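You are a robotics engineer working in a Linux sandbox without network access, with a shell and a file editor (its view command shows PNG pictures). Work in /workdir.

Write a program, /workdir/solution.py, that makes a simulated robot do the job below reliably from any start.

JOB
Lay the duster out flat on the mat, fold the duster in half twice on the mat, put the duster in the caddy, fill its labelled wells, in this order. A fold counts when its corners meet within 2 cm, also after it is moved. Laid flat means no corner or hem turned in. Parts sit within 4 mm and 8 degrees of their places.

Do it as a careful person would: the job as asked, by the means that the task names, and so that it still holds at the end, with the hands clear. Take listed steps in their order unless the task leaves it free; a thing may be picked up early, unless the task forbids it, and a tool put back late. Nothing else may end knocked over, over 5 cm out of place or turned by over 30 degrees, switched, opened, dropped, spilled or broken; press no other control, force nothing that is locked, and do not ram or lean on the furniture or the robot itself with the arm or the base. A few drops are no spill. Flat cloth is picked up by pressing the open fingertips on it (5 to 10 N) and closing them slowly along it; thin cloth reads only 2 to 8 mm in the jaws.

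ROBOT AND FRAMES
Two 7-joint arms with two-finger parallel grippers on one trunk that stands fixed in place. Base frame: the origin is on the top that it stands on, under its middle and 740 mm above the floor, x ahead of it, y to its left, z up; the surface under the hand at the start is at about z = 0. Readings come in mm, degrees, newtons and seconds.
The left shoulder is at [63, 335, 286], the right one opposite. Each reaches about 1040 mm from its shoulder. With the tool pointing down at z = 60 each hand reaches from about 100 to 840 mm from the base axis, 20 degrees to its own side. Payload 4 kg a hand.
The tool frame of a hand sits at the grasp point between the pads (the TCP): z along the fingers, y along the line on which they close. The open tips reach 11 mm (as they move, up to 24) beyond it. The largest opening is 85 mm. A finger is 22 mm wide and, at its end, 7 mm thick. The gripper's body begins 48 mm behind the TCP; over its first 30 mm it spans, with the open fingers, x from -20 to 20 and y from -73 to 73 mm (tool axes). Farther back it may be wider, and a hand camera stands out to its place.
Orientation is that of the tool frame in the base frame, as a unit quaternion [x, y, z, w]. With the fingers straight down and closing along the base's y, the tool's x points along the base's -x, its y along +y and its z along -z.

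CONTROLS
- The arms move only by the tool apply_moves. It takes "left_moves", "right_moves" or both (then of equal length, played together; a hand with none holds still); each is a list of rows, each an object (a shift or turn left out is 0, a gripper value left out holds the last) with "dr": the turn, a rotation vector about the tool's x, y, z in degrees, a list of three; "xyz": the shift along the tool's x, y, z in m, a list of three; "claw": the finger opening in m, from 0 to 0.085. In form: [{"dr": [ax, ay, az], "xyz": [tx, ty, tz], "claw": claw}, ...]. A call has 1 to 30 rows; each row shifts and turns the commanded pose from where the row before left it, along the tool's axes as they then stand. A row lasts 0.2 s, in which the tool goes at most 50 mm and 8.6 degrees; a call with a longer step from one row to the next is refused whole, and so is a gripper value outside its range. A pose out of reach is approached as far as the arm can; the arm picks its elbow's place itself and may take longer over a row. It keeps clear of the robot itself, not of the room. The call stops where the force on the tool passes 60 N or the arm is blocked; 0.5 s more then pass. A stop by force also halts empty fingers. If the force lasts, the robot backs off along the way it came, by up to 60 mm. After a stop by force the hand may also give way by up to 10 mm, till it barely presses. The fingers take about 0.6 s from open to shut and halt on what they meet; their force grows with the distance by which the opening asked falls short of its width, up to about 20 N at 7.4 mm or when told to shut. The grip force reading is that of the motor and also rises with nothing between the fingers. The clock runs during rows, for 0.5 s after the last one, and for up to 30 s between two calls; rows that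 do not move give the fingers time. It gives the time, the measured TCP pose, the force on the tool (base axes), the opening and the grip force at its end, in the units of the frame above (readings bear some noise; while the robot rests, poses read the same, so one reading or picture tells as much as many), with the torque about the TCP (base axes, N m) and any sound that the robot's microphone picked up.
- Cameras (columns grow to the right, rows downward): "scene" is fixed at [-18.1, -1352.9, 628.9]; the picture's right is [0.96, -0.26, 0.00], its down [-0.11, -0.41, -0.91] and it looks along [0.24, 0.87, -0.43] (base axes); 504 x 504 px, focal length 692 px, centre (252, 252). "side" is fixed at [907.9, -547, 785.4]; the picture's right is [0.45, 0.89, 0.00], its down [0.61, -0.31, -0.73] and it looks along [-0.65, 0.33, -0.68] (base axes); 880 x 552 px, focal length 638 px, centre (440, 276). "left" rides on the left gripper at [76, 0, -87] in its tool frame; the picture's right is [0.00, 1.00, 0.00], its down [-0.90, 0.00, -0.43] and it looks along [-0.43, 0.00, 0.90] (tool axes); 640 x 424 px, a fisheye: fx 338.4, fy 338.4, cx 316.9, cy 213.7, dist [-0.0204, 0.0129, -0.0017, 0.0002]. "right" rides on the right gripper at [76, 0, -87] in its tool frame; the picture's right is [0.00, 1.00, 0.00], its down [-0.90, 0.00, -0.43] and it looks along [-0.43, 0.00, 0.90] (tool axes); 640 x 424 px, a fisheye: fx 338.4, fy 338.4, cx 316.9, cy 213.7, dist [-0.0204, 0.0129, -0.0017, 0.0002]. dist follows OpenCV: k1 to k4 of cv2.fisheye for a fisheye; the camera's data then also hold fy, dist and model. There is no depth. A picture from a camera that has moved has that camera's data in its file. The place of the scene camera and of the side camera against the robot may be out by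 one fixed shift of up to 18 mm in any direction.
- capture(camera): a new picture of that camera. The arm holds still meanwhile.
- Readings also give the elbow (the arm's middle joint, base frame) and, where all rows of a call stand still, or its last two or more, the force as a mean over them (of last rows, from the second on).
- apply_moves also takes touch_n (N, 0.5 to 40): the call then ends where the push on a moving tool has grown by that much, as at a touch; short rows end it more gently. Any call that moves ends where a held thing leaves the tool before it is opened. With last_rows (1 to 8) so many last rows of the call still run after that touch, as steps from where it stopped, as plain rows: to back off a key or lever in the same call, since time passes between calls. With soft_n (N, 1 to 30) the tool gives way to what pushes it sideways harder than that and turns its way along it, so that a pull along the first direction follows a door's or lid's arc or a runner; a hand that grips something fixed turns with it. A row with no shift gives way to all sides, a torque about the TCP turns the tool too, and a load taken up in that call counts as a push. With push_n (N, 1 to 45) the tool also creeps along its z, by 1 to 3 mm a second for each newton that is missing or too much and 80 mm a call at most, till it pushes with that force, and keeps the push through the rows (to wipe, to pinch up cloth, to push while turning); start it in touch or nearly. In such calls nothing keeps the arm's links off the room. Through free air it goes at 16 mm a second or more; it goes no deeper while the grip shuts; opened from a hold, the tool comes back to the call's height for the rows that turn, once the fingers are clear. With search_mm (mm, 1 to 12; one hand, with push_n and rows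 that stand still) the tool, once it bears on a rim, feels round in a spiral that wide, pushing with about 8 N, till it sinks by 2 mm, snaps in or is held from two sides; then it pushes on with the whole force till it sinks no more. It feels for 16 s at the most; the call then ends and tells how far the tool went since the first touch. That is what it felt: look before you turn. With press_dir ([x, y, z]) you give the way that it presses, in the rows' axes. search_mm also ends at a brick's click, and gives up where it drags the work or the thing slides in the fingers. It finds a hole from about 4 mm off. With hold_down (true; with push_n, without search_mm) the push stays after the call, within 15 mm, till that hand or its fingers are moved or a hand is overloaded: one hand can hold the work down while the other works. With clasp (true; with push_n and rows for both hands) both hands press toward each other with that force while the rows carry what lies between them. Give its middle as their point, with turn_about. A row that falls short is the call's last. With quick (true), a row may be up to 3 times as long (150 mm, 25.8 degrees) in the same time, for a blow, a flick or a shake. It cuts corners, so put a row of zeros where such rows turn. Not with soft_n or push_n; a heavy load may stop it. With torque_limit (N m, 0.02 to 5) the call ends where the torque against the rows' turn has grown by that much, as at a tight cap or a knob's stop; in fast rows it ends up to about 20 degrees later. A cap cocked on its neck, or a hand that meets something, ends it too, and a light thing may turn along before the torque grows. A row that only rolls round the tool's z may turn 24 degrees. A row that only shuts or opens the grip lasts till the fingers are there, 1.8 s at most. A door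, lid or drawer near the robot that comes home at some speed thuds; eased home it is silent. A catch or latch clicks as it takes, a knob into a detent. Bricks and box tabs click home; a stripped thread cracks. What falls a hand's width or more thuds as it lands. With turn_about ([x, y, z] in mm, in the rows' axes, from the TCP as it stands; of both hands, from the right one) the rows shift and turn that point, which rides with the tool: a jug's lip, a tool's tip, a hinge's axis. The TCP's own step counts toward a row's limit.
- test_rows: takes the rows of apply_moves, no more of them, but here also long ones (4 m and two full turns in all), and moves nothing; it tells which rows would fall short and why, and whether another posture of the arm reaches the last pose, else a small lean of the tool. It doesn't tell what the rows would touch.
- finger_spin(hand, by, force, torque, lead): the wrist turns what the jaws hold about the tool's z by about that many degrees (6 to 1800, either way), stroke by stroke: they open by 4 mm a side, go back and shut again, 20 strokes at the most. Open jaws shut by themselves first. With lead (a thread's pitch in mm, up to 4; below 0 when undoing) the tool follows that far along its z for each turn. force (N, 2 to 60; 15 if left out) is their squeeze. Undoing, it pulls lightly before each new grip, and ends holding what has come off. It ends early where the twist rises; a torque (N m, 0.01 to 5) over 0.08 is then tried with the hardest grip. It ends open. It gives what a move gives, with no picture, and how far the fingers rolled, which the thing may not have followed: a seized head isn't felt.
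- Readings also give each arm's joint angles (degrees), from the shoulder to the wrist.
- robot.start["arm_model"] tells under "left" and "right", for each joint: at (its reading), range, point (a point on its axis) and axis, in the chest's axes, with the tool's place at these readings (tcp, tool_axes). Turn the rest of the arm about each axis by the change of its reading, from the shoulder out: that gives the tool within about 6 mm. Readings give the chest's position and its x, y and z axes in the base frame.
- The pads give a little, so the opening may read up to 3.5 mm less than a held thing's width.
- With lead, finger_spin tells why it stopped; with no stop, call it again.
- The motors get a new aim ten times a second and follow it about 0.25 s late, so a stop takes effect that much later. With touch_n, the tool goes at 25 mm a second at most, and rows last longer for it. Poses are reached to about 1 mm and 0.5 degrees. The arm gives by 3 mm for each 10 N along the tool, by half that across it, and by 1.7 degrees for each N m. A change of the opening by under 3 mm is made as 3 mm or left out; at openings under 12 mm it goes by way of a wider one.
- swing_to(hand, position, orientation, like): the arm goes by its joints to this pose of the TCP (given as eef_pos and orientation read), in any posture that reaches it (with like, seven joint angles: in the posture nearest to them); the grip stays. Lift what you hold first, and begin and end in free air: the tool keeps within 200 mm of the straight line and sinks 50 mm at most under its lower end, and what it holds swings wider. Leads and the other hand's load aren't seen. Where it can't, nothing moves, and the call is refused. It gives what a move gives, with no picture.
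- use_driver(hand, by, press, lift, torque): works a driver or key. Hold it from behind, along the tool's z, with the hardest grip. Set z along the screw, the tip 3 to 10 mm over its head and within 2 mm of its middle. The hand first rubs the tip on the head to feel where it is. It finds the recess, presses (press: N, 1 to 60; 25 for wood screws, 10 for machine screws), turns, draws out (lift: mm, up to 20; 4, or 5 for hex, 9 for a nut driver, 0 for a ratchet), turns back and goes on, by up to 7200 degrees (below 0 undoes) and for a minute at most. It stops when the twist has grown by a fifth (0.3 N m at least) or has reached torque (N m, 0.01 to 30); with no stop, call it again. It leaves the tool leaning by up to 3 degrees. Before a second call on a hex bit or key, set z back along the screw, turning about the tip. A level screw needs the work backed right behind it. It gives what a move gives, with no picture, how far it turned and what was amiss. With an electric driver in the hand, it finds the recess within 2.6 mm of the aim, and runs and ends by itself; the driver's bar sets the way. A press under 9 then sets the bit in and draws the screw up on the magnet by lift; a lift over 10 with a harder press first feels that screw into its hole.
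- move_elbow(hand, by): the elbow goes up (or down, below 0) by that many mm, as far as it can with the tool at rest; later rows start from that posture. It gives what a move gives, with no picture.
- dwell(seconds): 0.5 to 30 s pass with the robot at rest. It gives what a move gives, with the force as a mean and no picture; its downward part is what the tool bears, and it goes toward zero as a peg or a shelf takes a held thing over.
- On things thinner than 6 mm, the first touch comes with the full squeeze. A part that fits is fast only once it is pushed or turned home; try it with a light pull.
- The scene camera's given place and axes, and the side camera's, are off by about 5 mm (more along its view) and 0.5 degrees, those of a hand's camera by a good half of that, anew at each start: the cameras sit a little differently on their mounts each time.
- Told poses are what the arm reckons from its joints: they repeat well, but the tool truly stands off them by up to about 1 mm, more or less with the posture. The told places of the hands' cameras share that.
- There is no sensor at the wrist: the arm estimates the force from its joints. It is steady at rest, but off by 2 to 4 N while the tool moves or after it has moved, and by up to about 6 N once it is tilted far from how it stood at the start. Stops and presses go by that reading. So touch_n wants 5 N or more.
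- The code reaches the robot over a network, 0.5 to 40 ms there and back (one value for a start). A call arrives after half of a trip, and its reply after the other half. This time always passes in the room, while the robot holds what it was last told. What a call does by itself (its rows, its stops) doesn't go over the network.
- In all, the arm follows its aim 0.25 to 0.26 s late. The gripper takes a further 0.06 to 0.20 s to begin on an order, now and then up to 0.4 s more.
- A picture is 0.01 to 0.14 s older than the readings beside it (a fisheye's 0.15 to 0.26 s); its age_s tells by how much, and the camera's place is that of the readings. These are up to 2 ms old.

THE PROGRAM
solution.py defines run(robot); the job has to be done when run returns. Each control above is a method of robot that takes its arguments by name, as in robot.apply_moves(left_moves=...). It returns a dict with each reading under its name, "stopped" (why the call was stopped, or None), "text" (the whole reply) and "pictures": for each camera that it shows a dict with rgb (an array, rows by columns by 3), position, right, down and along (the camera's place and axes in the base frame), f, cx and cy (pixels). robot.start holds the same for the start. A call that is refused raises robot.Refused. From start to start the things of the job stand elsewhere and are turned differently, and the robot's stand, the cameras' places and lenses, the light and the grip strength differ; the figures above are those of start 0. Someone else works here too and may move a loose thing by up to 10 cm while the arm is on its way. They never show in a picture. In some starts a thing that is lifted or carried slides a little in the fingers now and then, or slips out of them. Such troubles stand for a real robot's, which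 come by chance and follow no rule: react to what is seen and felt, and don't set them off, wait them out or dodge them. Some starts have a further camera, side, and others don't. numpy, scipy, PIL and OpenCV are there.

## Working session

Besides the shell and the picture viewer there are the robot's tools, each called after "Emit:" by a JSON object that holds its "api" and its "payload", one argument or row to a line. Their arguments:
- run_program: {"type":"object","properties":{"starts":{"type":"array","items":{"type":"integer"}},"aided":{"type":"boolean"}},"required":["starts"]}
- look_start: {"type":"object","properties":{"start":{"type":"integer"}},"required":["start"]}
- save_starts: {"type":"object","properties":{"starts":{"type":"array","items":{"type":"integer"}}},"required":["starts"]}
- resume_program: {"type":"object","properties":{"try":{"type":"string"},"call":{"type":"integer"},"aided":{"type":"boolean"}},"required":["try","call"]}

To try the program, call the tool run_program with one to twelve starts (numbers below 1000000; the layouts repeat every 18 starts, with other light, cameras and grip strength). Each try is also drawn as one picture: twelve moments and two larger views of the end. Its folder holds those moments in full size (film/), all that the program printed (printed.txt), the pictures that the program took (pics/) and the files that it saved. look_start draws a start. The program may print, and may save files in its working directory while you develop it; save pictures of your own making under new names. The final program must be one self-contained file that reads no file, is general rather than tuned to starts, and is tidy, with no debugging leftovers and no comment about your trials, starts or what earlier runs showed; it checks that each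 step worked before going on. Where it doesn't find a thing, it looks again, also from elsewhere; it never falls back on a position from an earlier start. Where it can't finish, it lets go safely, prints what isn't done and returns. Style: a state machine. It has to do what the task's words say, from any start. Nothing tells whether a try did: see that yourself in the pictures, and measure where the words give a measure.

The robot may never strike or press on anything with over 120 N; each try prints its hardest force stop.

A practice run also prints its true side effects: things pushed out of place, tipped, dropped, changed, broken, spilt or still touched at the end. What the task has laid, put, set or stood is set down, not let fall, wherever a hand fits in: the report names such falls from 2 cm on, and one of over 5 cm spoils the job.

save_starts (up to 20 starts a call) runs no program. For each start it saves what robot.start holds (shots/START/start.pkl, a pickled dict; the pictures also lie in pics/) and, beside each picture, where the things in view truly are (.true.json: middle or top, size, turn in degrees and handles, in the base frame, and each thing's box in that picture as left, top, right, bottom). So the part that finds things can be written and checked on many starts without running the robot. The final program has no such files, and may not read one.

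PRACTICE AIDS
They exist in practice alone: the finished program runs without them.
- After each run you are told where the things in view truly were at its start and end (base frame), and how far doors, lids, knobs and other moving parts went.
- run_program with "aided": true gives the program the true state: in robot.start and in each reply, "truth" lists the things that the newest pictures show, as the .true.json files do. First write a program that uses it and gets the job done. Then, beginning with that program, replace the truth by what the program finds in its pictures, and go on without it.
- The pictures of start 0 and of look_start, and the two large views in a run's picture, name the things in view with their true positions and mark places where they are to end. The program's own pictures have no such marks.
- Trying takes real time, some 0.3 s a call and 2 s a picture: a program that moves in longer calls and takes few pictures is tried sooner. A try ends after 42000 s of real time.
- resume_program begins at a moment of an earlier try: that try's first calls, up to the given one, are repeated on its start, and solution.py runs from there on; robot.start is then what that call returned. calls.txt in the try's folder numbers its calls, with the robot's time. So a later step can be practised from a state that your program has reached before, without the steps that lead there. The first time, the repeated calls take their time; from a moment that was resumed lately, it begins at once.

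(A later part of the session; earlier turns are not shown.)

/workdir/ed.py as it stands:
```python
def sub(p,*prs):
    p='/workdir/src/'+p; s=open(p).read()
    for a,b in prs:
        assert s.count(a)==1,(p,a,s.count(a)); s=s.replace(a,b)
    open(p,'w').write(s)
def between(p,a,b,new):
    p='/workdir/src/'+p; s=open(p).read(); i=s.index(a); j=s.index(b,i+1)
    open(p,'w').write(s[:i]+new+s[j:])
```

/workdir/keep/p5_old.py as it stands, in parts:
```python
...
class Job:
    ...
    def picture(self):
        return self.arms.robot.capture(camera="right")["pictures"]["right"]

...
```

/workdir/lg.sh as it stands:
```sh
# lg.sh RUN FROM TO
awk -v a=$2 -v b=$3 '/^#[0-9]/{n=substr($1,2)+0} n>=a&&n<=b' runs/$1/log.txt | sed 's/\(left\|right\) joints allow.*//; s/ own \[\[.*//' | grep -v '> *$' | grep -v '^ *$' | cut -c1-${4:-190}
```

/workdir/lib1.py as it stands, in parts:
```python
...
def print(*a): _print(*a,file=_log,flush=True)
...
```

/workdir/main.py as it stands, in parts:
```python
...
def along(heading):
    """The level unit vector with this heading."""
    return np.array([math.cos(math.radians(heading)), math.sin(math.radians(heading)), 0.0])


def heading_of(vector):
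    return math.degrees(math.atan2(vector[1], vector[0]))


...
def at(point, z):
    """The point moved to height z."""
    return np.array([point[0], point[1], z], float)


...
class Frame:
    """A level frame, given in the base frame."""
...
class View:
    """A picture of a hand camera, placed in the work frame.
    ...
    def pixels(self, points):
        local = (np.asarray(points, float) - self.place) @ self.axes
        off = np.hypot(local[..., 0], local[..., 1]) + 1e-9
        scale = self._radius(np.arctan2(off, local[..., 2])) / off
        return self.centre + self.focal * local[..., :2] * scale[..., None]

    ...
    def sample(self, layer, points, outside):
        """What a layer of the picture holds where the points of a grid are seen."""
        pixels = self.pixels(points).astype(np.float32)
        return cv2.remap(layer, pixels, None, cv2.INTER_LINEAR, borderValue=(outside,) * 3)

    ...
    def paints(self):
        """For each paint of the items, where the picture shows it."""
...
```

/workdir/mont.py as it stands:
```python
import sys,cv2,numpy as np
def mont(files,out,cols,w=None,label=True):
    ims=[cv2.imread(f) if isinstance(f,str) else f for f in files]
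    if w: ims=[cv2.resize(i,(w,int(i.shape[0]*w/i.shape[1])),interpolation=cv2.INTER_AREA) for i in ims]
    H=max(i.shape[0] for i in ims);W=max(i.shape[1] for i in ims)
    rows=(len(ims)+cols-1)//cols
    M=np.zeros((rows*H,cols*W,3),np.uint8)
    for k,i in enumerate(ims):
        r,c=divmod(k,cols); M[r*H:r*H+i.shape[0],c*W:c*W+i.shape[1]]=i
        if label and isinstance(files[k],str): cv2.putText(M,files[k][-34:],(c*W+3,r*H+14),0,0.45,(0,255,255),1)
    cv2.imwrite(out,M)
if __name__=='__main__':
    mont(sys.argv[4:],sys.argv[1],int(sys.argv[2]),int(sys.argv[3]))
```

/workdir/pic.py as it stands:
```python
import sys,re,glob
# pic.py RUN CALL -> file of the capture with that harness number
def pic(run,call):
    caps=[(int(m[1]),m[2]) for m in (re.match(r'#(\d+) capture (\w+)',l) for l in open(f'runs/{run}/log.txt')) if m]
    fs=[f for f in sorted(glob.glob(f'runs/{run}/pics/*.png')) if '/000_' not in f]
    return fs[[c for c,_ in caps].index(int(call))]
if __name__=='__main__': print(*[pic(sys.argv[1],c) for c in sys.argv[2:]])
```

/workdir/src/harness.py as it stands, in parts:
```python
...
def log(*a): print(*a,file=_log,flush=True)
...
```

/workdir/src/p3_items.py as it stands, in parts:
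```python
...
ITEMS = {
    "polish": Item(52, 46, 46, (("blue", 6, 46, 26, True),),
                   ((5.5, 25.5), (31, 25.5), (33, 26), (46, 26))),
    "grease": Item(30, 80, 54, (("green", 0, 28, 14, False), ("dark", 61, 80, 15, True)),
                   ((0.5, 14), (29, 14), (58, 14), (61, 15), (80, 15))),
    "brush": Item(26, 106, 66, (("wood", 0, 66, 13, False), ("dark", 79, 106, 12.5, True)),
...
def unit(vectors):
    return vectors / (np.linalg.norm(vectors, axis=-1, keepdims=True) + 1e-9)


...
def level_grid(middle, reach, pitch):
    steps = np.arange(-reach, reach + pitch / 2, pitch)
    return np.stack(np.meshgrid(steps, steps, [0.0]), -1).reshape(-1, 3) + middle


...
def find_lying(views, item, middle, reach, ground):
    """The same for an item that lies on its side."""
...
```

```bash
cd /workdir && cat src/p3_items.py; sh lg.sh 177_start108 36 164 | grep 'capture' | awk '{printf "%s ",$1}'; python mont.py a.png 3 530 $(python pic.py 177_start108 89 91 115 117 136 138)
```

```text
# ---------------------------------------------------------------- the things for the wells

@dataclasses.dataclass(frozen=True)
class Item:
    """A round thing: its size, the height to grip it at and its painted bands."""

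    width: float
    height: float
    grip: float
    bands: tuple        # (paint, from, to, radius, whether its upper face shows)
    rings: tuple        # (height, radius) of its ends and of the edges between its colours


ITEMS = {
    "polish": Item(52, 46, 46, (("blue", 6, 46, 26, True),),
                   ((5.5, 25.5), (31, 25.5), (33, 26), (46, 26))),
    "grease": Item(30, 80, 54, (("green", 0, 28, 14, False), ("dark", 61, 80, 15, True)),
                   ((0.5, 14), (29, 14), (58, 14), (61, 15), (80, 15))),
    "brush": Item(26, 106, 66, (("wood", 0, 66, 13, False), ("dark", 79, 106, 12.5, True)),
                  ((0, 13), (66.5, 13), (79.5, 12.6), (104, 12.6))),
    "oil": Item(35, 108, 62, (("red", 29, 62, 17.5, False), ("red", 75, 89, 7, True)),
                ((0, 17.5), (29, 17.7), (62.5, 17.7), (75, 7), (89, 7))),
}


def unit(vectors):
    return vectors / (np.linalg.norm(vectors, axis=-1, keepdims=True) + 1e-9)


def ring(radius, angles, height):
    return [at(along(angle) * radius, height) for angle in angles]


def facing_frames(view, points, axes):
    """For each axis through a point, axes that run toward the camera, sideways and along it."""
    sight = view.place - points
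    front = unit(sight - axes * (sight * axes).sum(-1, keepdims=True))
    return np.stack([front, np.cross(axes, front), axes], 1)


def painted(view, paint, feet, frames, marks):
    """For each pose, the share of the marks that are seen on a paint."""
    return view.sample(view.paints[paint], feet[:, None] + np.array(marks) @ frames, 0.0).mean(1)


def band_contrast(view, band, feet, axes):
    """For each pose, how much more of a band's paint lies inside its outline than around it.

    Also gives the band's apparent size as a weight.
    """
    paint, start, end, radius, capped = band
    sight = view.place - (feet + axes * end)
    distance = np.linalg.norm(sight, axis=-1)
    facing = (sight * axes).sum(-1) / distance
    share = functools.partial(painted, view, paint, feet, facing_frames(view, feet + axes * end, axes))
    heights = np.linspace(start + 3, end - 2, 4)
    weight = (end - start) * 2 * radius * np.sqrt(1 - np.minimum(facing ** 2, 1))
    total = weight * (share([m for z in heights for m in ring(radius, (-55, -20, 20, 55), z)])
                      - share([m for z in heights for m in ring(radius + 3.5, (-90, 90), z)]))
    if capped:
        face = math.pi * radius ** 2 * np.maximum(facing, 0)
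        total += face * (share(ring(radius - 3, range(0, 360, 45), end))
                         - share(ring(radius + 3.5, range(90, 271, 30), end)))
        weight = weight + face
    return total / distance, weight / distance


def likeness(views, item, feet, axes):
    """How well, up to 1, the views show an item with its foot and axis at each of these poses."""
    def overall(shares):
        return (shares.mean(0) + shares.min(0)) / 2

    found = np.array([[band_contrast(view, band, feet, axes) for view in views] for band in item.bands])
    totals, weights = found[:, :, 0], found[:, :, 1]
    return (overall(totals.sum(1) / (weights.sum(1) + 0.1)) + overall(totals / (weights + 0.1)).max(0)) / 2


def distinctness(views, item, feet, axes):
    """For each pose, how clearly, up to 1, the colour changes across the item's flanks and rings."""
    flanks = [(z, radius) for (low, radius), (high, upper) in zip(item.rings, item.rings[1:])
              if abs(upper - radius) < 2 for z in np.arange(low + 3, high - 1, 8)]
    pairs = ([[mark for z, radius in flanks for mark in ring(radius + off, (-90, 90), z)] for off in (-3, 3)],
             [[mark for z, radius in item.rings for mark in ring(radius, (-40, 0, 40), z + off)] for off in (-4, 4)])
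    found = []
    for view, pair in itertools.product(views, pairs):
        frames = facing_frames(view, feet + axes * item.height / 2, axes)
        one, other = (np.log(view.colours(feet[:, None] + np.array(marks) @ frames) + 0.1) for marks in pair)
        found.append(np.nan_to_num(np.tanh(np.linalg.norm(one - other, axis=-1) / 0.6)).mean(1))
    return np.mean(found, 0)


def level_grid(middle, reach, pitch):
    steps = np.arange(-reach, reach + pitch / 2, pitch)
    return np.stack(np.meshgrid(steps, steps, [0.0]), -1).reshape(-1, 3) + middle


def find_standing(views, item, middle, reach, ground):
    """The likeliest foot and axis of an upright item, and its likeness; ground gives the height at places."""
    for reach, pitch in ((reach, 4.0), (5.0, 0.5)):
        feet = level_grid(middle, reach, pitch)
        feet[:, 2] = ground(feet)
        scores = np.concatenate([likeness(views, item, some, np.tile(UP, (len(some), 1)))
                                 for some in np.array_split(feet, len(feet) // 8000 + 1)])
        near = (scores > scores.max() - 0.03) & (np.linalg.norm(feet - feet[scores.argmax()], axis=1) < 6)
        middle = feet[near].mean(0)
    return middle, UP, scores.max()


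def find_lying(views, item, middle, reach, ground):
    """The same for an item that lies on its side."""
    paint, start, end, radius, _ = item.bands[0]
    steps = np.arange(-reach, reach + 1, 4.0)
    cells = np.stack([*np.meshgrid(steps, steps), np.zeros((len(steps),) * 2)], -1) + middle
    cells[..., 2] = ground(cells) + item.width / 2
    seen = np.mean([view.sample(view.paints[paint], cells, 0.0) for view in views], 0)
    blobs = ndimage.gaussian_filter(seen, radius / 8) - ndimage.gaussian_filter(seen, radius / 2)
    centres = cells.reshape(-1, 3)[np.argsort(-blobs, axis=None)[:250]]
    headings = np.arange(0, 360, 12.0)
    for _ in range(2):
        axes = np.repeat([along(heading) for heading in headings], len(centres), 0)
        feet = np.tile(centres, (len(headings), 1)) - axes * (start + end) / 2
        scores = likeness(views, item, feet, axes) + distinctness(views, item, feet, axes)
        scores -= 0.15 * (ground(feet) != ground(feet + axes * item.height))
        near = (scores > scores.max() - 0.02) & (axes @ axes[scores.argmax()] > 0.95)
        near &= np.linalg.norm(feet - feet[scores.argmax()], axis=1) < 12
        foot, axis = feet[near].mean(0), unit(axes[near].mean(0))
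        centres = level_grid(foot + axis * (start + end) / 2, 7, 1.0)
        headings = heading_of(axis) + np.arange(-12, 13, 2.0)
    return foot, axis, likeness(views, item, foot[None], axis[None])[0]


def find_item(views, item, middle, reach, ground):
    """An item's foot and axis, its likeness, and by how much standing or lying leads over the other."""
    poses = [find(views, item, middle, reach, ground) for find in (find_standing, find_lying)]
    standing, lying = (score + distinctness(views, item, foot[None], axis[None])[0] for foot, axis, score in poses)
    lead = standing - lying + (0.35 if item.height < item.width else 0.03)
    return *poses[int(lead < 0)], abs(lead)


def edge_match(view, item, feet, axes, blur):
    """For each pose of an item that runs up and down in the picture, how well edges lie on its outline."""
    level, upright = (cv2.GaussianBlur(edges, (0, 0), blur) for edges in view.edges)
    frames = facing_frames(view, feet, axes)

    def found(edges, marks):
        return view.sample(edges, feet[:, None] + np.array(marks) @ frames, 0.0).mean(1)

    distance = np.median(np.linalg.norm(np.cross(view.place - feet, axes), axis=-1))
    flank = math.degrees(math.acos(min(0.9, item.width / 2 / distance)))
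    sides = [mark for (low, radius), (high, upper) in zip(item.rings, item.rings[1:]) if abs(upper - radius) < 2
             for z in np.arange(low + 2, high - 1, 4) for mark in ring(radius, (-flank, flank), z)]
    total = 2 * found(upright, sides)
    for height, radius in item.rings:
        total += found(level, ring(radius, range(-48, 49, 8), height))
    for sign, (height, radius) in ((-1, item.rings[0]), (1, item.rings[-1])):
        faced = sign * ((view.place - feet - axes * height) * axes).sum(-1) > 0
        total += faced * found(level, ring(radius, range(132, 229, 8), height))
    paint, start, end, radius, _ = item.bands[0]
    within, beyond = (found(view.paints[paint], [mark for z in heights for mark in ring(radius, (-25, 25), z)])
                      for heights in (np.linspace(start + 3, end - 3, 6), [start - 7, start - 14]))
    aslant = np.linalg.norm(np.cross(unit(view.place - feet - axes * item.grip), axes), axis=-1)
    return (total / (len(item.rings) + 3) + 0.15 * within - 0.3 * beyond) * np.minimum(aslant / 0.2, 1)


def find_held(view, item, pose, hold):
    """How an item sits between the fingers now, given how it sat: its foot and axis in the tool frame."""
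    place, rot = pose
    foot, axis = hold
    pivot = foot - axis * (foot @ axis)
    ways = np.array([np.cross([0, 1, 0], axis), -axis])
    best = np.array([0.0, 9.0, 0.0])
    for pitch, counts, blur in ((1.5, (8, 12, 14), 2.2), (0.4, (8, 14, 8), 0.6)):
        ranges = [np.arange(-count, count + 1) * pitch * scale for count, scale in zip(counts, (1, 1, 1.4))]
        changes = np.stack(np.meshgrid(*ranges), -1).reshape(-1, 3) + best
        turns = Rotation.from_euler("y", changes[:, 2:], degrees=True)
        feet, axes = pivot + turns.apply(foot - pivot) + changes[:, :2] @ ways, turns.apply(axis)
        scores = edge_match(view, item, place + rot.apply(feet), rot.apply(axes), blur)
        scores -= (feet * -axes).sum(-1) > item.height + 18
        chosen = np.argmax(scores - np.abs(changes) @ [0.006, 0.001, 0.002] + 0.015 * np.minimum(changes[:, 1], 0))
        best = changes[chosen]
    return feet[chosen], axes[chosen]


# ---------------------------------------------------------------- room for the hand

def box_points(middle, half):
    axes = [np.linspace(-size, size, int(size / 5) + 2) for size in half]
    grid = np.stack(np.meshgrid(*axes), -1).reshape(-1, 3)
    return grid[np.isclose(np.abs(grid), half).any(1)] + middle


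@functools.cache
def hand_points(gap):
    """Points on the outside of a hand, in its tool frame."""
    wrist = [at(along(angle) * 44, z) for angle in range(0, 360, 20) for z in range(-330, -90, 15)]
    fingers = [box_points([0, side * (gap / 2 + 5), -8], [11, 5, 31]) for side in (-1, 1)]
    return np.vstack([*fingers, wrist, box_points([0, 0, -42], [15, 40 + gap / 3, 10]),
                      box_points([0, 0, -76], [20, 64 + gap / 9, 26]), box_points([81, 0, -97], [25, 21, 20]),
                      box_points([58, 0, -128], [22, 8, 22]), box_points([56, 0, -195], [18, 47, 20])])


def item_points(item, foot, axis):
    """Points on the outside of an item."""
    turn = Rotation.align_vectors([axis], [UP])[0]
    return foot + turn.apply([mark for z in np.linspace(0, item.height, 6)
                              for mark in ring(item.width / 2, range(0, 360, 30), z)])


def room(points, posts, caddy, heap):
    """The least distance of points from upright posts (foot, radius, height), the caddy and the wall.

    heap is how high the duster rises in the caddy's tray.
    """
    def outside(level, above):
        return np.where((level > 0) & (above > 0), np.hypot(level, above), np.maximum(level, above)).min()

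    heights = points[:, 2]
    gaps = [outside(np.linalg.norm((points - foot)[:, :2], axis=1) - radius, heights - height)
            for foot, radius, height in posts]
    in_tray = np.abs(caddy.local(points)[:, :2]).max(1) - Caddy.TRAY
    rim = np.maximum(caddy.distance(points), -in_tray)
    return min(*gaps, outside(rim, heights - Caddy.TOP), outside(in_tray, heights - heap),
               WALL - points[:, 1].max())
#39 #41 #43 #45 #48 #53 #55 #61 #66 #69 #81 #83 #85 #87 #89 #91 #93 #102 #104 #106 #108 #110 #112 #115 #117 #119 #128 #130 #132 #134 #136 #138 #140 #149 #151 #153 #155 #157 #159 #162 
```

View /workdir/a.png

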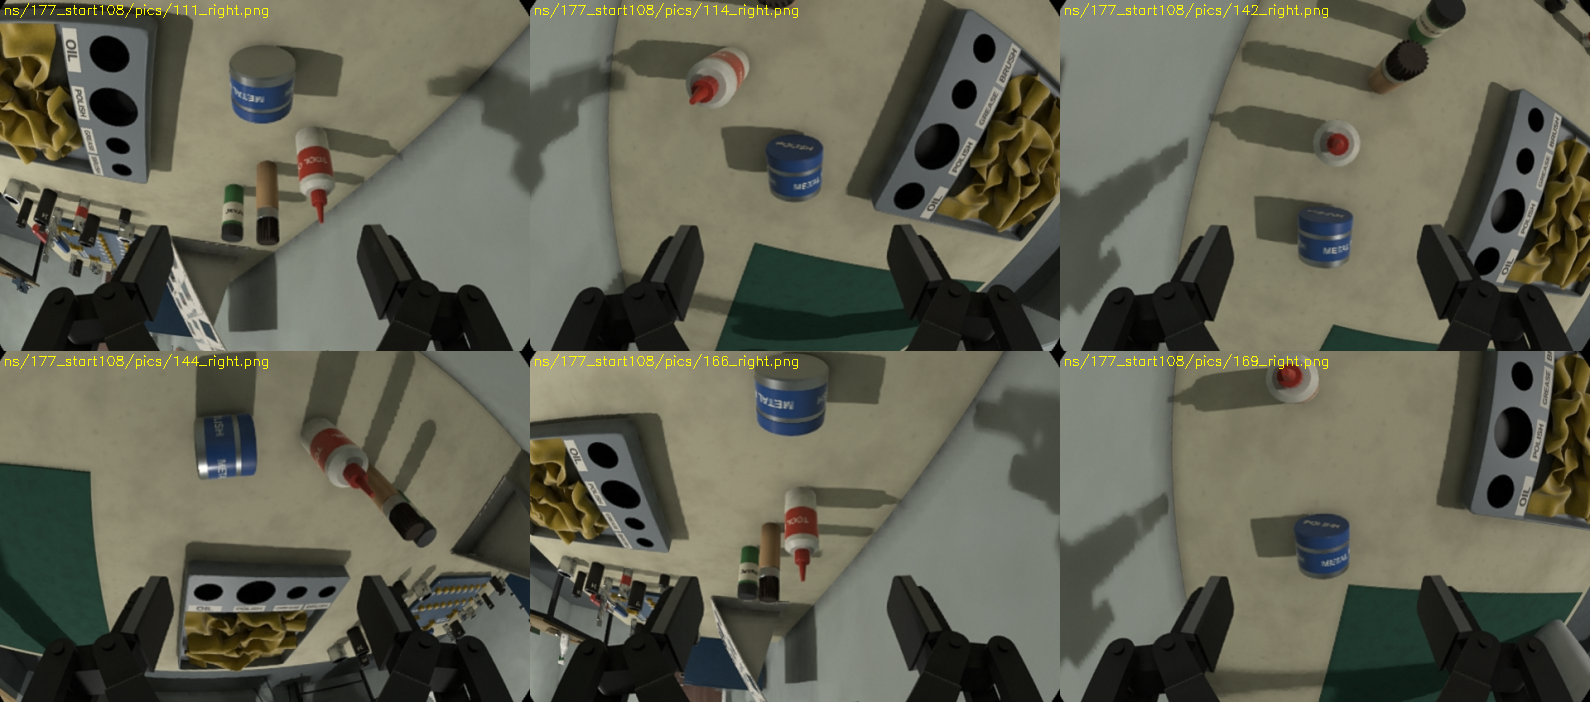

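```bash
cd /workdir && sed -n 1,95p src/p2_view.py; grep -l 'true polish tin.*tilt [89][0-9]' runs/1*/log.txt | tr '\n' ' '; ls t*.py
```

```text
# ---------------------------------------------------------------- pictures

class View:
    """A picture of a hand camera, placed in the work frame.

    mount is how the camera truly sits: a shift (mm) and a turn (degrees) in its own axes.
    white is the colour of the lit table, by which the colours are divided.
    """

    def __init__(self, picture, frame, mount=np.zeros(6), white=np.ones(3)):
        self.picture = picture
        told = Rotation.from_matrix(np.array([picture["right"], picture["down"], picture["along"]]).T)
        self.place = frame.from_base(picture["position"] + told.apply(mount[:3]))
        self.axes = (frame.turn.inv() * told * Rotation.from_rotvec(mount[3:], degrees=True)).as_matrix()
        self.focal = np.array([picture["f"], picture.get("fy", picture["f"])])
        self.centre = np.array([picture["cx"], picture["cy"]])
        self.white = np.asarray(white, np.float32)

    def rgb(self):
        return cv2.GaussianBlur(np.asarray(self.picture["rgb"], np.float32), (0, 0), 0.7) / self.white

    def _radius(self, angle):
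        """How far from the centre, in focal lengths, a ray at this angle to the axis lands."""
        if self.picture.get("model") != "fisheye":
            return np.tan(np.minimum(angle, 1.4))
        return angle * np.polyval([*self.picture["dist"][::-1], 1.0], angle ** 2)

    def pixels(self, points):
        local = (np.asarray(points, float) - self.place) @ self.axes
        off = np.hypot(local[..., 0], local[..., 1]) + 1e-9
        scale = self._radius(np.arctan2(off, local[..., 2])) / off
        return self.centre + self.focal * local[..., :2] * scale[..., None]

    def rays(self, pixels):
        flat = (np.asarray(pixels, float) - self.centre) / self.focal
        off = np.linalg.norm(flat, axis=-1, keepdims=True) + 1e-12
        table = np.linspace(0, 1.4, 1400)
        angle = np.interp(off, self._radius(table), table)
        return np.concatenate([flat / off * np.sin(angle), np.cos(angle)], -1) @ self.axes.T

    def hits(self, pixels, z):
        """Where the rays through pixels meet the level z."""
        rays = self.rays(pixels)
        return self.place + rays * ((z - self.place[2]) / np.minimum(rays[..., 2:], -1e-3))

    def sample(self, layer, points, outside):
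        """What a layer of the picture holds where the points of a grid are seen."""
        pixels = self.pixels(points).astype(np.float32)
        return cv2.remap(layer, pixels, None, cv2.INTER_LINEAR, borderValue=(outside,) * 3)

    def colours(self, points):
        return self.sample(self.rgb, points, math.nan)

    def paints(self):
        """For each paint of the items, where the picture shows it."""
        red, green, blue = np.moveaxis(self.rgb, -1, 0)
        greenish = green > 1.22 * red + 0.02
        sheen = (blue < 0.58) & (blue > 1.13 * red) & (blue < 1.3 * red)
        masks = {"red": (red > 1.7 * green) & (red > 1.5 * blue) & (red > 0.22),
                 "blue": (blue > 1.5 * green) & (blue > 1.9 * red) & (blue > 0.22),
                 "green": greenish & (green > 1.18 * blue),
                 "wood": (red > 1.12 * green) & (red < 1.65 * green) & (blue > 0.55 * green)
                 & (blue < 0.92 * green) & (red > 0.27),
                 "dark": ((self.rgb.max(-1) < 0.37) | sheen) & ~greenish}
        return {paint: cv2.GaussianBlur(mask.astype(np.float32), (0, 0), 1.0) for paint, mask in masks.items()}

    def edges(self):
        """How clear an edge, from 0 to 1, runs across the picture at each pixel, and up and down it.

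        A change of hue counts for more than one of brightness, which may be a shadow's.
        """
        tones = np.log(self.rgb + 0.1)
        tones = 1.8 * (tones - 0.67 * tones.mean(-1, keepdims=True))
        slopes = (ndimage.gaussian_filter(tones, (1, 1, 0), order=order) for order in ((1, 0, 0), (0, 1, 0)))
        return [np.tanh(np.linalg.norm(slope, axis=-1) / 0.16) for slope in slopes]

    def aim(self, z=0.0):
        return self.hits(self.centre, z)


class Plan:
    """A square of a view redrawn as seen from straight above: rows along u, columns along v."""

    def __init__(self, view, middle, reach, z, pitch=1.0):
        self.pitch, self.z = pitch, z
        self.corner = np.array(middle[:2], float) - reach
        cells = np.arange(int(2 * reach / pitch))
        self.points = self.place(np.stack(np.meshgrid(cells, cells, indexing="ij"), -1))
        self.rgb = view.colours(self.points)
        self.seen = ~np.isnan(self.rgb[..., 0])
        self.rgb[~self.seen] = 0

runs/143_start19/log.txt runs/151_start51/log.txt runs/177_start108/log.txt t1.py
t10.py
t11.py
t12.py
t13.py
t14.py
t2.py
t20.py
t21.py
t22.py
t23.py
t24.py
t25.py
t26.py
t27.py
t28.py
t3.py
t4.py
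t5.py
t6.py
t7.py
t8.py
t9.py
tab.py
tens.py
tl.py
tri.py
```

```bash
cd /workdir && cat > ds.py <<'E'
# dataset of right-camera views with item truth
import re,glob,json,pickle,os,sys,numpy as np
from PIL import Image
def load():
    G={}; exec(''.join(open(f).read()+'\n' for f in sorted(glob.glob('src/p*.py'))),sys.modules.setdefault('sol',type(sys)('sol')).__dict__); return sys.modules['sol']
S=load()
def views(run):
    fs=[f for f in sorted(glob.glob(f'runs/{run}/pics/*.png')) if '/000_' not in f]
    pk=sorted(glob.glob(f'runs/{run}/state_*.pkl'))[-1]; d,fr,_=pickle.load(open(pk,'rb'))[2]
    frame=S.Frame(); frame.__dict__=fr; T={}; out=[]; k=0; st=''
    for l in open(f'runs/{run}/log.txt'):
        if l.startswith('=='): st=l.split()[1]
        m=re.match(r'#(\d+) capture (\w+)',l)
        if m: T=dict(T); out.append(dict(call=int(m[1]),file=fs[k],T=T,st=st,cam=m[2],logs=[])); k+=1
        m=re.search(r'true (tool oil|polish|grease|round).*\[([^\]]*)\] tilt (\d+)',l)
        if m: T[{'tool oil':'oil','round':'brush'}.get(m[1],m[1])]=np.array(m[2].split(),float),int(m[3])
        if re.match(r'   (standing|lying|held)',l): out[-1]['logs'].append(l.strip())
    def view(o):
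        p=json.load(open(o['file'][:-3]+'json')); p['rgb']=np.array(Image.open(o['file']).convert('RGB')); p['position']=np.array(p['position'])
        return S.View(p,frame,d['mount'],d['white'])
    return [o for o in out if o['cam']=='right'],view
E
cat > t30.py <<'E'
from ds import *
import cv2
tiles=[]
for run in ('143_start19','151_start51','177_start108'):
    O,view=views(run)
    for o in O:
        if o['T'].get('polish',(0,0))[1]>80 and o['st'] in('park','recover','fill'):
            v=view(o); c=o['T']['polish'][0]; x,y=v.pixels(c).astype(int); r=int(50*338/np.linalg.norm(v.place-c))
            if r<x<640-r and r<y<424-r:
                a=np.asarray(v.picture['rgb'])[y-r:y+r,x-r:x+r]; m=(v.paints['blue'][y-r:y+r,x-r:x+r,None]*255).astype(np.uint8).repeat(3,2)
                t=cv2.resize(np.hstack([a,m]),(240,120)); cv2.putText(t,f"{run[:3]}#{o['call']}{o['st'][0]}",(2,12),0,.45,(255,255,0)); tiles.append(t)
while len(tiles)%6: tiles.append(tiles[0]*0)
Image.fromarray(np.vstack([np.hstack(tiles[i:i+6]) for i in range(0,len(tiles),6)])).save('a.png')
E
python t30.py
```

```text
(no output)
```

View /workdir/a.png

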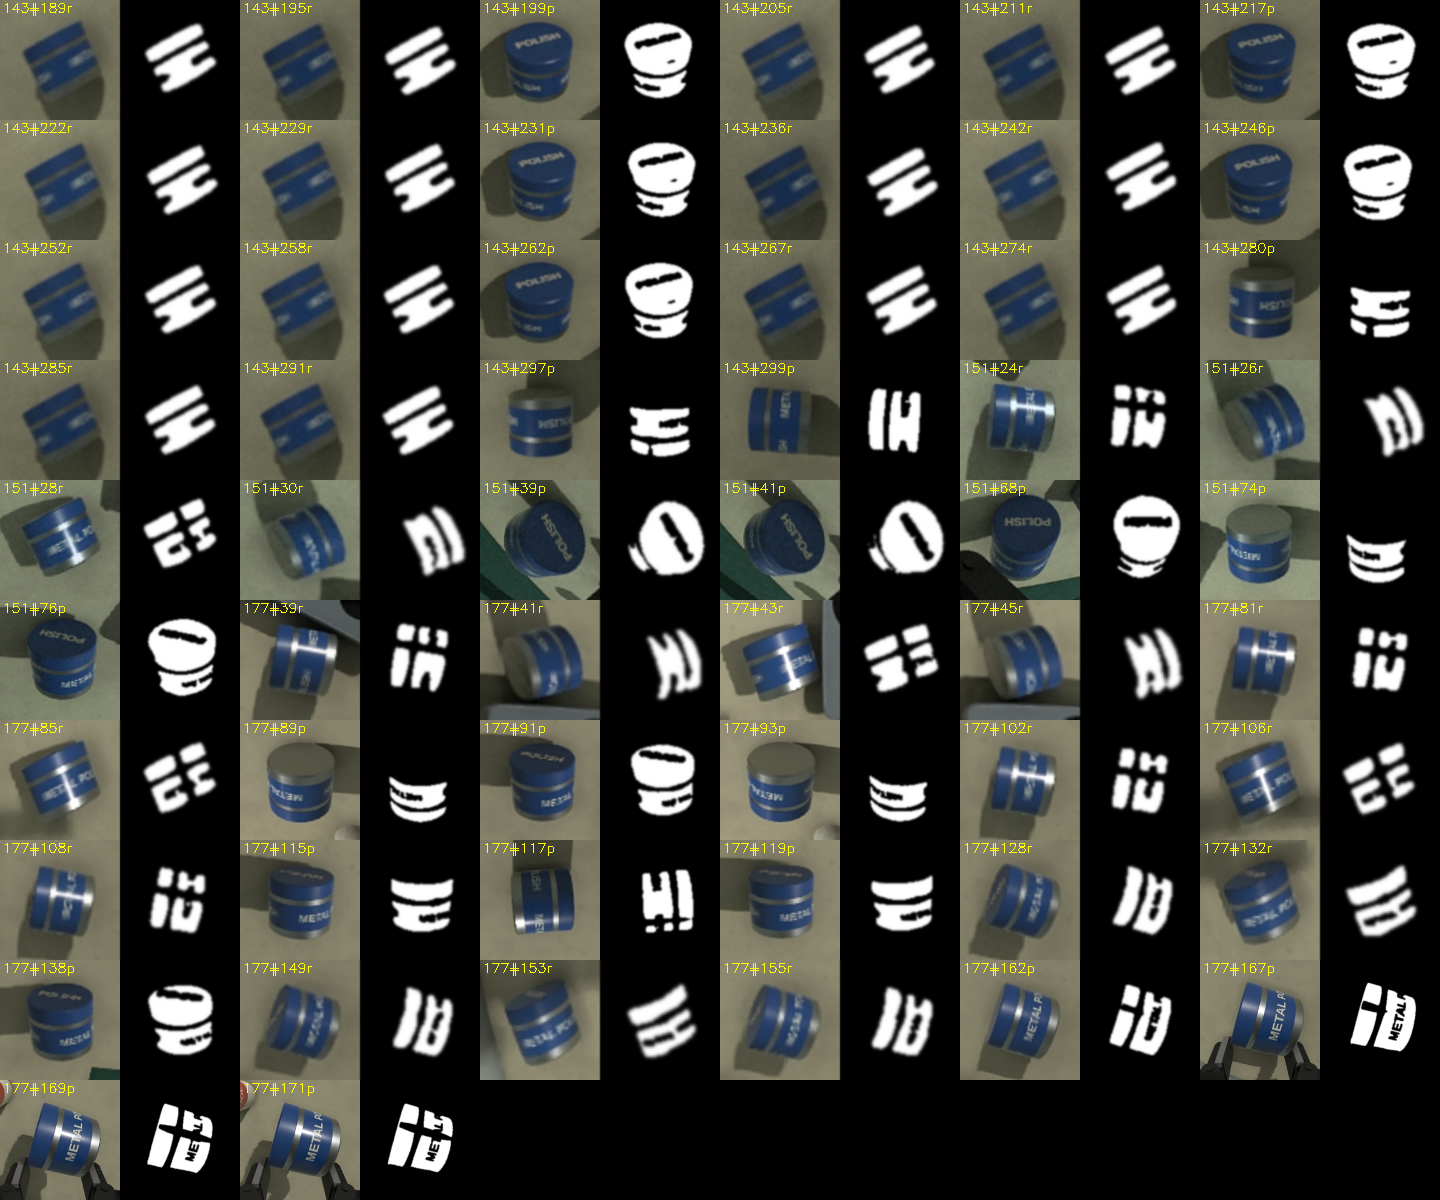

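```bash
cd /workdir && cat > e1.py <<'E'
from ed import *
sub('p3_items.py',
('''def find_standing(views, item, middle, reach, ground):''','''def tin_match(views, feet, axes):
    """For poses of the tin near one place, how well, up to 1, its label and lid cover what is blue there."""
    points = level_grid(np.mean(feet + axes * TIN.height / 2, 0), 63, 3.0)
    shared, either = 0.0, 1.0
    for view in views:
        rays, offsets = unit(points - view.place), view.place - feet
        height, rise = (offsets * axes).sum(1, keepdims=True), axes @ rays.T
        inward, aslant = height * rise - offsets @ rays.T, 1 - rise ** 2 + 1e-9
        depth = inward ** 2 - aslant * ((offsets ** 2).sum(1, keepdims=True) - height ** 2 - TIN.width ** 2 / 4)
        enter, leave = (height + rise * (inward + side * np.sqrt(np.abs(depth))) / aslant for side in (-1, 1))
        blue = (depth > 0) & ((enter > 6) & (enter < 28) | (enter > 33) & (np.minimum(enter, leave) < TIN.height))
        seen = view.sample(view.paints["blue"], points[None], math.nan)[0]
        seen, blue = seen[~np.isnan(seen)], blue[:, ~np.isnan(seen)]
        shared, either = shared + blue @ seen, either + blue @ (1 - seen) / 2 + seen.sum()
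    return shared / either


def lying_poses(centres, headings, height):
    """The feet and axes of an item that lies toward any of the headings, with a height of it at any of the centres."""
    axes = np.repeat([along(heading) for heading in headings], len(centres), 0)
    return np.tile(centres, (len(headings), 1)) - axes * height, axes


def find_standing(views, item, middle, reach, ground):'''),
('''        axes = np.repeat([along(heading) for heading in headings], len(centres), 0)
        feet = np.tile(centres, (len(headings), 1)) - axes * (start + end) / 2
''','''        feet, axes = lying_poses(centres, headings, (start + end) / 2)
'''),
('''        headings = heading_of(axis) + np.arange(-12, 13, 2.0)
''','''        headings = heading_of(axis) + np.arange(-12, 13, 2.0)
    for reach, pitch, turns in ((20, 4.0, range(0, 360, 15)), (3, 1.0, range(-10, 11, 2))) if item is TIN else ():
        feet, axes = lying_poses(level_grid(foot + axis * item.height / 2, reach, pitch),
                                 np.add(heading_of(axis), turns), item.height / 2)
        best = tin_match(views, feet, axes).argmax()
        foot, axis = feet[best], axes[best]
'''),
('''                ((0, 17.5), (29, 17.7), (62.5, 17.7), (75, 7), (89, 7))),
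}
''','''                ((0, 17.5), (29, 17.7), (62.5, 17.7), (75, 7), (89, 7))),
}
TIN = ITEMS["polish"]       # it looks much the same standing and lying
'''))
E
python e1.py; cat > t31.py <<'E'
from ds import *
import time
g=lambda p: np.zeros(np.shape(p)[:-1])
def test(run,o,vs,mid):
    t=time.time(); c,tilt=o['T']['polish']
    s=S.find_standing(vs,S.TIN,S.at(mid,0),110,g); l=S.find_lying(vs,S.TIN,S.at(mid,0),110,g)
    m=[S.tin_match(vs,p[0][None],p[1][None])[0] for p in (s,l)]
    print(run[:3],o['call'],len(vs),'tilt',tilt,'stand %.2f lie %.2f'%tuple(m),'err',np.round((l[0]+23*l[1]-c)[:2]),round(S.heading_of(l[1])),'like %.2f'%l[2],'%.1fs'%(time.time()-t))
for run in ('143_start19','151_start51','177_start108'):
    O,view=views(run)
    for i,o in enumerate(O):
        if o['T'].get('polish',(0,0))[1]>80 and any(' 52 ' in l and not l.startswith('held') for l in o['logs']) and not 200<o['call']<270:
            test(run,o,[view(x) for x in (O[i-2:i+1] if o['st']=='recover' else [o])],o['T']['polish'][0])
E
python t31.py
```

```text
143 193 3 tilt 89 stand 0.45 lie 0.73 err [-0. -0.] -38 like 0.38 1.0s
143 195 3 tilt 89 stand 0.56 lie 0.73 err [-1. -0.] -39 like 0.39 0.7s
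143 197 3 tilt 89 stand 0.57 lie 0.74 err [-0.  1.] -38 like 0.38 0.7s
143 199 1 tilt 89 stand 0.79 lie 0.84 err [-0.  2.] -43 like 0.68 0.4s
143 271 3 tilt 89 stand 0.56 lie 0.73 err [-1.  1.] -40 like 0.38 0.8s
143 274 3 tilt 89 stand 0.56 lie 0.73 err [-1.  1.] -38 like 0.37 0.8s
143 276 3 tilt 89 stand 0.57 lie 0.71 err [-2. -1.] -37 like 0.38 1.0s
143 278 3 tilt 89 stand 0.65 lie 0.74 err [-0.  0.] -41 like 0.51 1.0s
143 280 1 tilt 89 stand 0.37 lie 0.78 err [-0. -0.] -41 like 0.36 0.4s
143 289 3 tilt 89 stand 0.56 lie 0.68 err [ 5. -3.] 136 like 0.31 0.9s
143 291 3 tilt 89 stand 0.44 lie 0.74 err [-1.  1.] -37 like 0.38 0.9s
143 293 3 tilt 89 stand 0.57 lie 0.74 err [0. 1.] -38 like 0.40 1.1s
143 295 3 tilt 89 stand 0.66 lie 0.75 err [-1.  1.] -38 like 0.56 0.8s
143 297 1 tilt 89 stand 0.56 lie 0.79 err [-1. -1.] -42 like 0.37 0.3s
143 299 1 tilt 89 stand 0.54 lie 0.82 err [ 1. -1.] -44 like 0.50 0.3s
151 28 3 tilt 89 stand 0.54 lie 0.73 err [ 4. -2.] 26 like 0.50 1.2s
151 74 1 tilt 89 stand 0.47 lie 0.77 err [ 4. -1.] 26 like 0.47 0.3s
151 76 1 tilt 89 stand 0.79 lie 0.85 err [ 4. -1.] 26 like 0.70 0.3s
177 43 3 tilt 89 stand 0.62 lie 0.76 err [ 1. -2.] 20 like 0.58 0.9s
177 85 3 tilt 89 stand 0.60 lie 0.74 err [ 1. -2.] 22 like 0.52 0.9s
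177 89 1 tilt 89 stand 0.44 lie 0.78 err [ 2. -1.] 17 like 0.37 0.3s
177 91 1 tilt 89 stand 0.77 lie 0.82 err [ 2. -3.] 23 like 0.60 0.3s
177 93 1 tilt 89 stand 0.44 lie 0.77 err [ 2. -1.] 17 like 0.35 0.3s
177 106 3 tilt 89 stand 0.54 lie 0.72 err [0. 0.] 18 like 0.48 1.1s
177 108 3 tilt 89 stand 0.54 lie 0.72 err [0. 1.] 18 like 0.49 0.9s
177 110 3 tilt 89 stand 0.54 lie 0.72 err [0. 1.] 18 like 0.49 1.1s
177 115 1 tilt 89 stand 0.67 lie 0.72 err [6. 1.] -160 like 0.37 0.3s
177 117 1 tilt 89 stand 0.52 lie 0.78 err [ 1. -0.] 17 like 0.44 0.3s
177 119 1 tilt 89 stand 0.67 lie 0.71 err [ 1. -1.] 20 like 0.46 0.3s
177 132 3 tilt 89 stand 0.47 lie 0.73 err [-0. -1.] 15 like 0.50 1.1s
177 136 1 tilt 89 stand 0.47 lie 0.80 err [1. 1.] 11 like 0.40 0.3s
177 138 1 tilt 89 stand 0.76 lie 0.81 err [ 1. -1.] 11 like 0.61 0.4s
177 140 1 tilt 89 stand 0.47 lie 0.82 err [1. 0.] 8 like 0.39 0.3s
177 153 3 tilt 89 stand 0.48 lie 0.73 err [-1. -2.] 16 like 0.43 0.9s
177 155 3 tilt 89 stand 0.48 lie 0.73 err [-2. -1.] 16 like 0.41 0.8s
177 157 3 tilt 89 stand 0.48 lie 0.73 err [-2. -1.] 16 like 0.41 0.8s
177 162 1 tilt 89 stand 0.37 lie 0.78 err [0. 0.] 10 like 0.57 0.4s
```

```bash
cd /workdir && cat > e1.py <<'E'
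from ed import *
sub('p3_items.py',
('''    for reach, pitch, turns in ((20, 4.0, range(0, 360, 15)), (3, 1.0, range(-10, 11, 2))) if item is TIN else ():
        feet, axes = lying_poses(level_grid(foot + axis * item.height / 2, reach, pitch),
                                 np.add(heading_of(axis), turns), item.height / 2)
        best = tin_match(views, feet, axes).argmax()
        foot, axis = feet[best], axes[best]
''','''    if item is TIN:
        foot, axis = fit_lying_tin(views, foot, axis)
'''),
('''def find_standing(views''','''def fit_lying_tin(views, foot, axis):
    """The foot and axis, near those given, that match the lying tin best."""
    for reach, pitch, turns in ((20, 4.0, range(0, 180, 15)), (7.5, 1.5, range(-12, 13, 3))):
        headings = [heading_of(axis) + turn + end for turn in turns for end in (0, 180)]
        feet, axes = lying_poses(level_grid(foot + axis * TIN.height / 2, reach, pitch), headings, TIN.height / 2)
        best = tin_match(views, feet, axes).argmax()
        foot, axis = feet[best], axes[best]
    return foot, axis


def find_standing(views'''))
E
python e1.py; python t31.py | awk '{print $1,$2,$7,$9,$(NF-3)}' | paste -d'|' - - - - -; cat > t32.py <<'E'
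from ds import *
import multiprocessing as mp
g=lambda p: np.zeros(np.shape(p)[:-1])
def one(run):
    out=[]
    try: O,view=views(run)
    except Exception as e: return out
    for i,o in enumerate(O):
        L=[l for l in o['logs'] if l.startswith('standing 52')]
        if L and o['T'].get('polish',(0,99))[1]<10 and o['st']!='check':
            c=o['T']['polish'][0]
            if c[2]>30: continue
            src=[o] if o['st'] in('park','fill') else O[i-2:i+1] if o['st']=='recover' or i!=5 else [O[2],O[4],o]
            vs=[view(x) for x in src]; mid=S.at(c,0)
            s=S.find_standing(vs,S.TIN,mid,110,g); l=S.find_lying(vs,S.TIN,mid,110,g)
            out.append((len(vs),*[round(S.tin_match(vs,p[0][None],p[1][None])[0],2) for p in (s,l)],run,o['call']))
    return out
if __name__=='__main__':
    runs=[d[5:] for a in ('151','161','165','167','175','177') for d in glob.glob(f'runs/{a}_*')]
    R=sum(mp.Pool(4).map(one,runs),[])
    for n in (1,3):
        r=[x for x in R if x[0]==n]; print(n,len(r),np.percentile([x[1] for x in r],[0,5,50,100]),np.percentile([x[1]-x[2] for x in r],[0,5,50,100]))
        print([tuple(map(str,x[1:])) for x in sorted(r,key=lambda x:x[1]-x[2]*(n==3))[:6]])
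E
nproc; OMP_NUM_THREADS=1 timeout 550 python t32.py
```

```text
143 193 0.45 0.73 -39|143 195 0.56 0.73 -41|143 197 0.57 0.74 -39|143 199 0.79 0.84 -42|143 271 0.56 0.72 -39
143 274 0.56 0.73 -39|143 276 0.57 0.71 -38|143 278 0.65 0.73 -38|143 280 0.37 0.77 -40|143 289 0.56 0.73 -42
143 291 0.44 0.74 -38|143 293 0.57 0.74 -36|143 295 0.66 0.75 -39|143 297 0.56 0.78 -41|143 299 0.54 0.82 -42
151 28 0.54 0.73 26|151 74 0.47 0.78 24|151 76 0.79 0.84 29|177 43 0.62 0.76 20|177 85 0.60 0.75 22
177 89 0.44 0.78 18|177 91 0.77 0.82 24|177 93 0.44 0.78 19|177 106 0.54 0.72 20|177 108 0.54 0.71 20
177 110 0.54 0.71 20|177 115 0.67 0.72 -160|177 117 0.52 0.78 17|177 119 0.67 0.71 -163|177 132 0.47 0.73 17
177 136 0.47 0.80 9|177 138 0.76 0.82 14|177 140 0.47 0.81 8|177 153 0.48 0.73 18|177 155 0.48 0.73 18
177 157 0.48 0.73 18|177 162 0.37 0.79 12|||
2
1 129 [0.61000001 0.646      0.81999999 0.87      ] [-0.08999997 -0.036       0.02999997  0.11000001]
[('0.61', '0.7', '165_start75', '14'), ('0.61', '0.7', '177_start111', '14'), ('0.62', '0.7', '161_start75', '14'), ('0.62', '0.71', '167_start93', '14'), ('0.62', '0.71', '167_start75', '14'), ('0.62', '0.65', '177_start115', '14')]
3 172 [0.64999998 0.69999999 0.77999997 0.82999998] [-0.04000002 -0.02000004  0.04499999  0.12      ]
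[('0.77', '0.81', '175_start100', '150'), ('0.77', '0.8', '175_start100', '218'), ('0.77', '0.8', '175_start100', '254'), ('0.76', '0.79', '175_start100', '285'), ('0.76', '0.79', '175_start100', '321'), ('0.72', '0.75', '151_start49', '87')]
```

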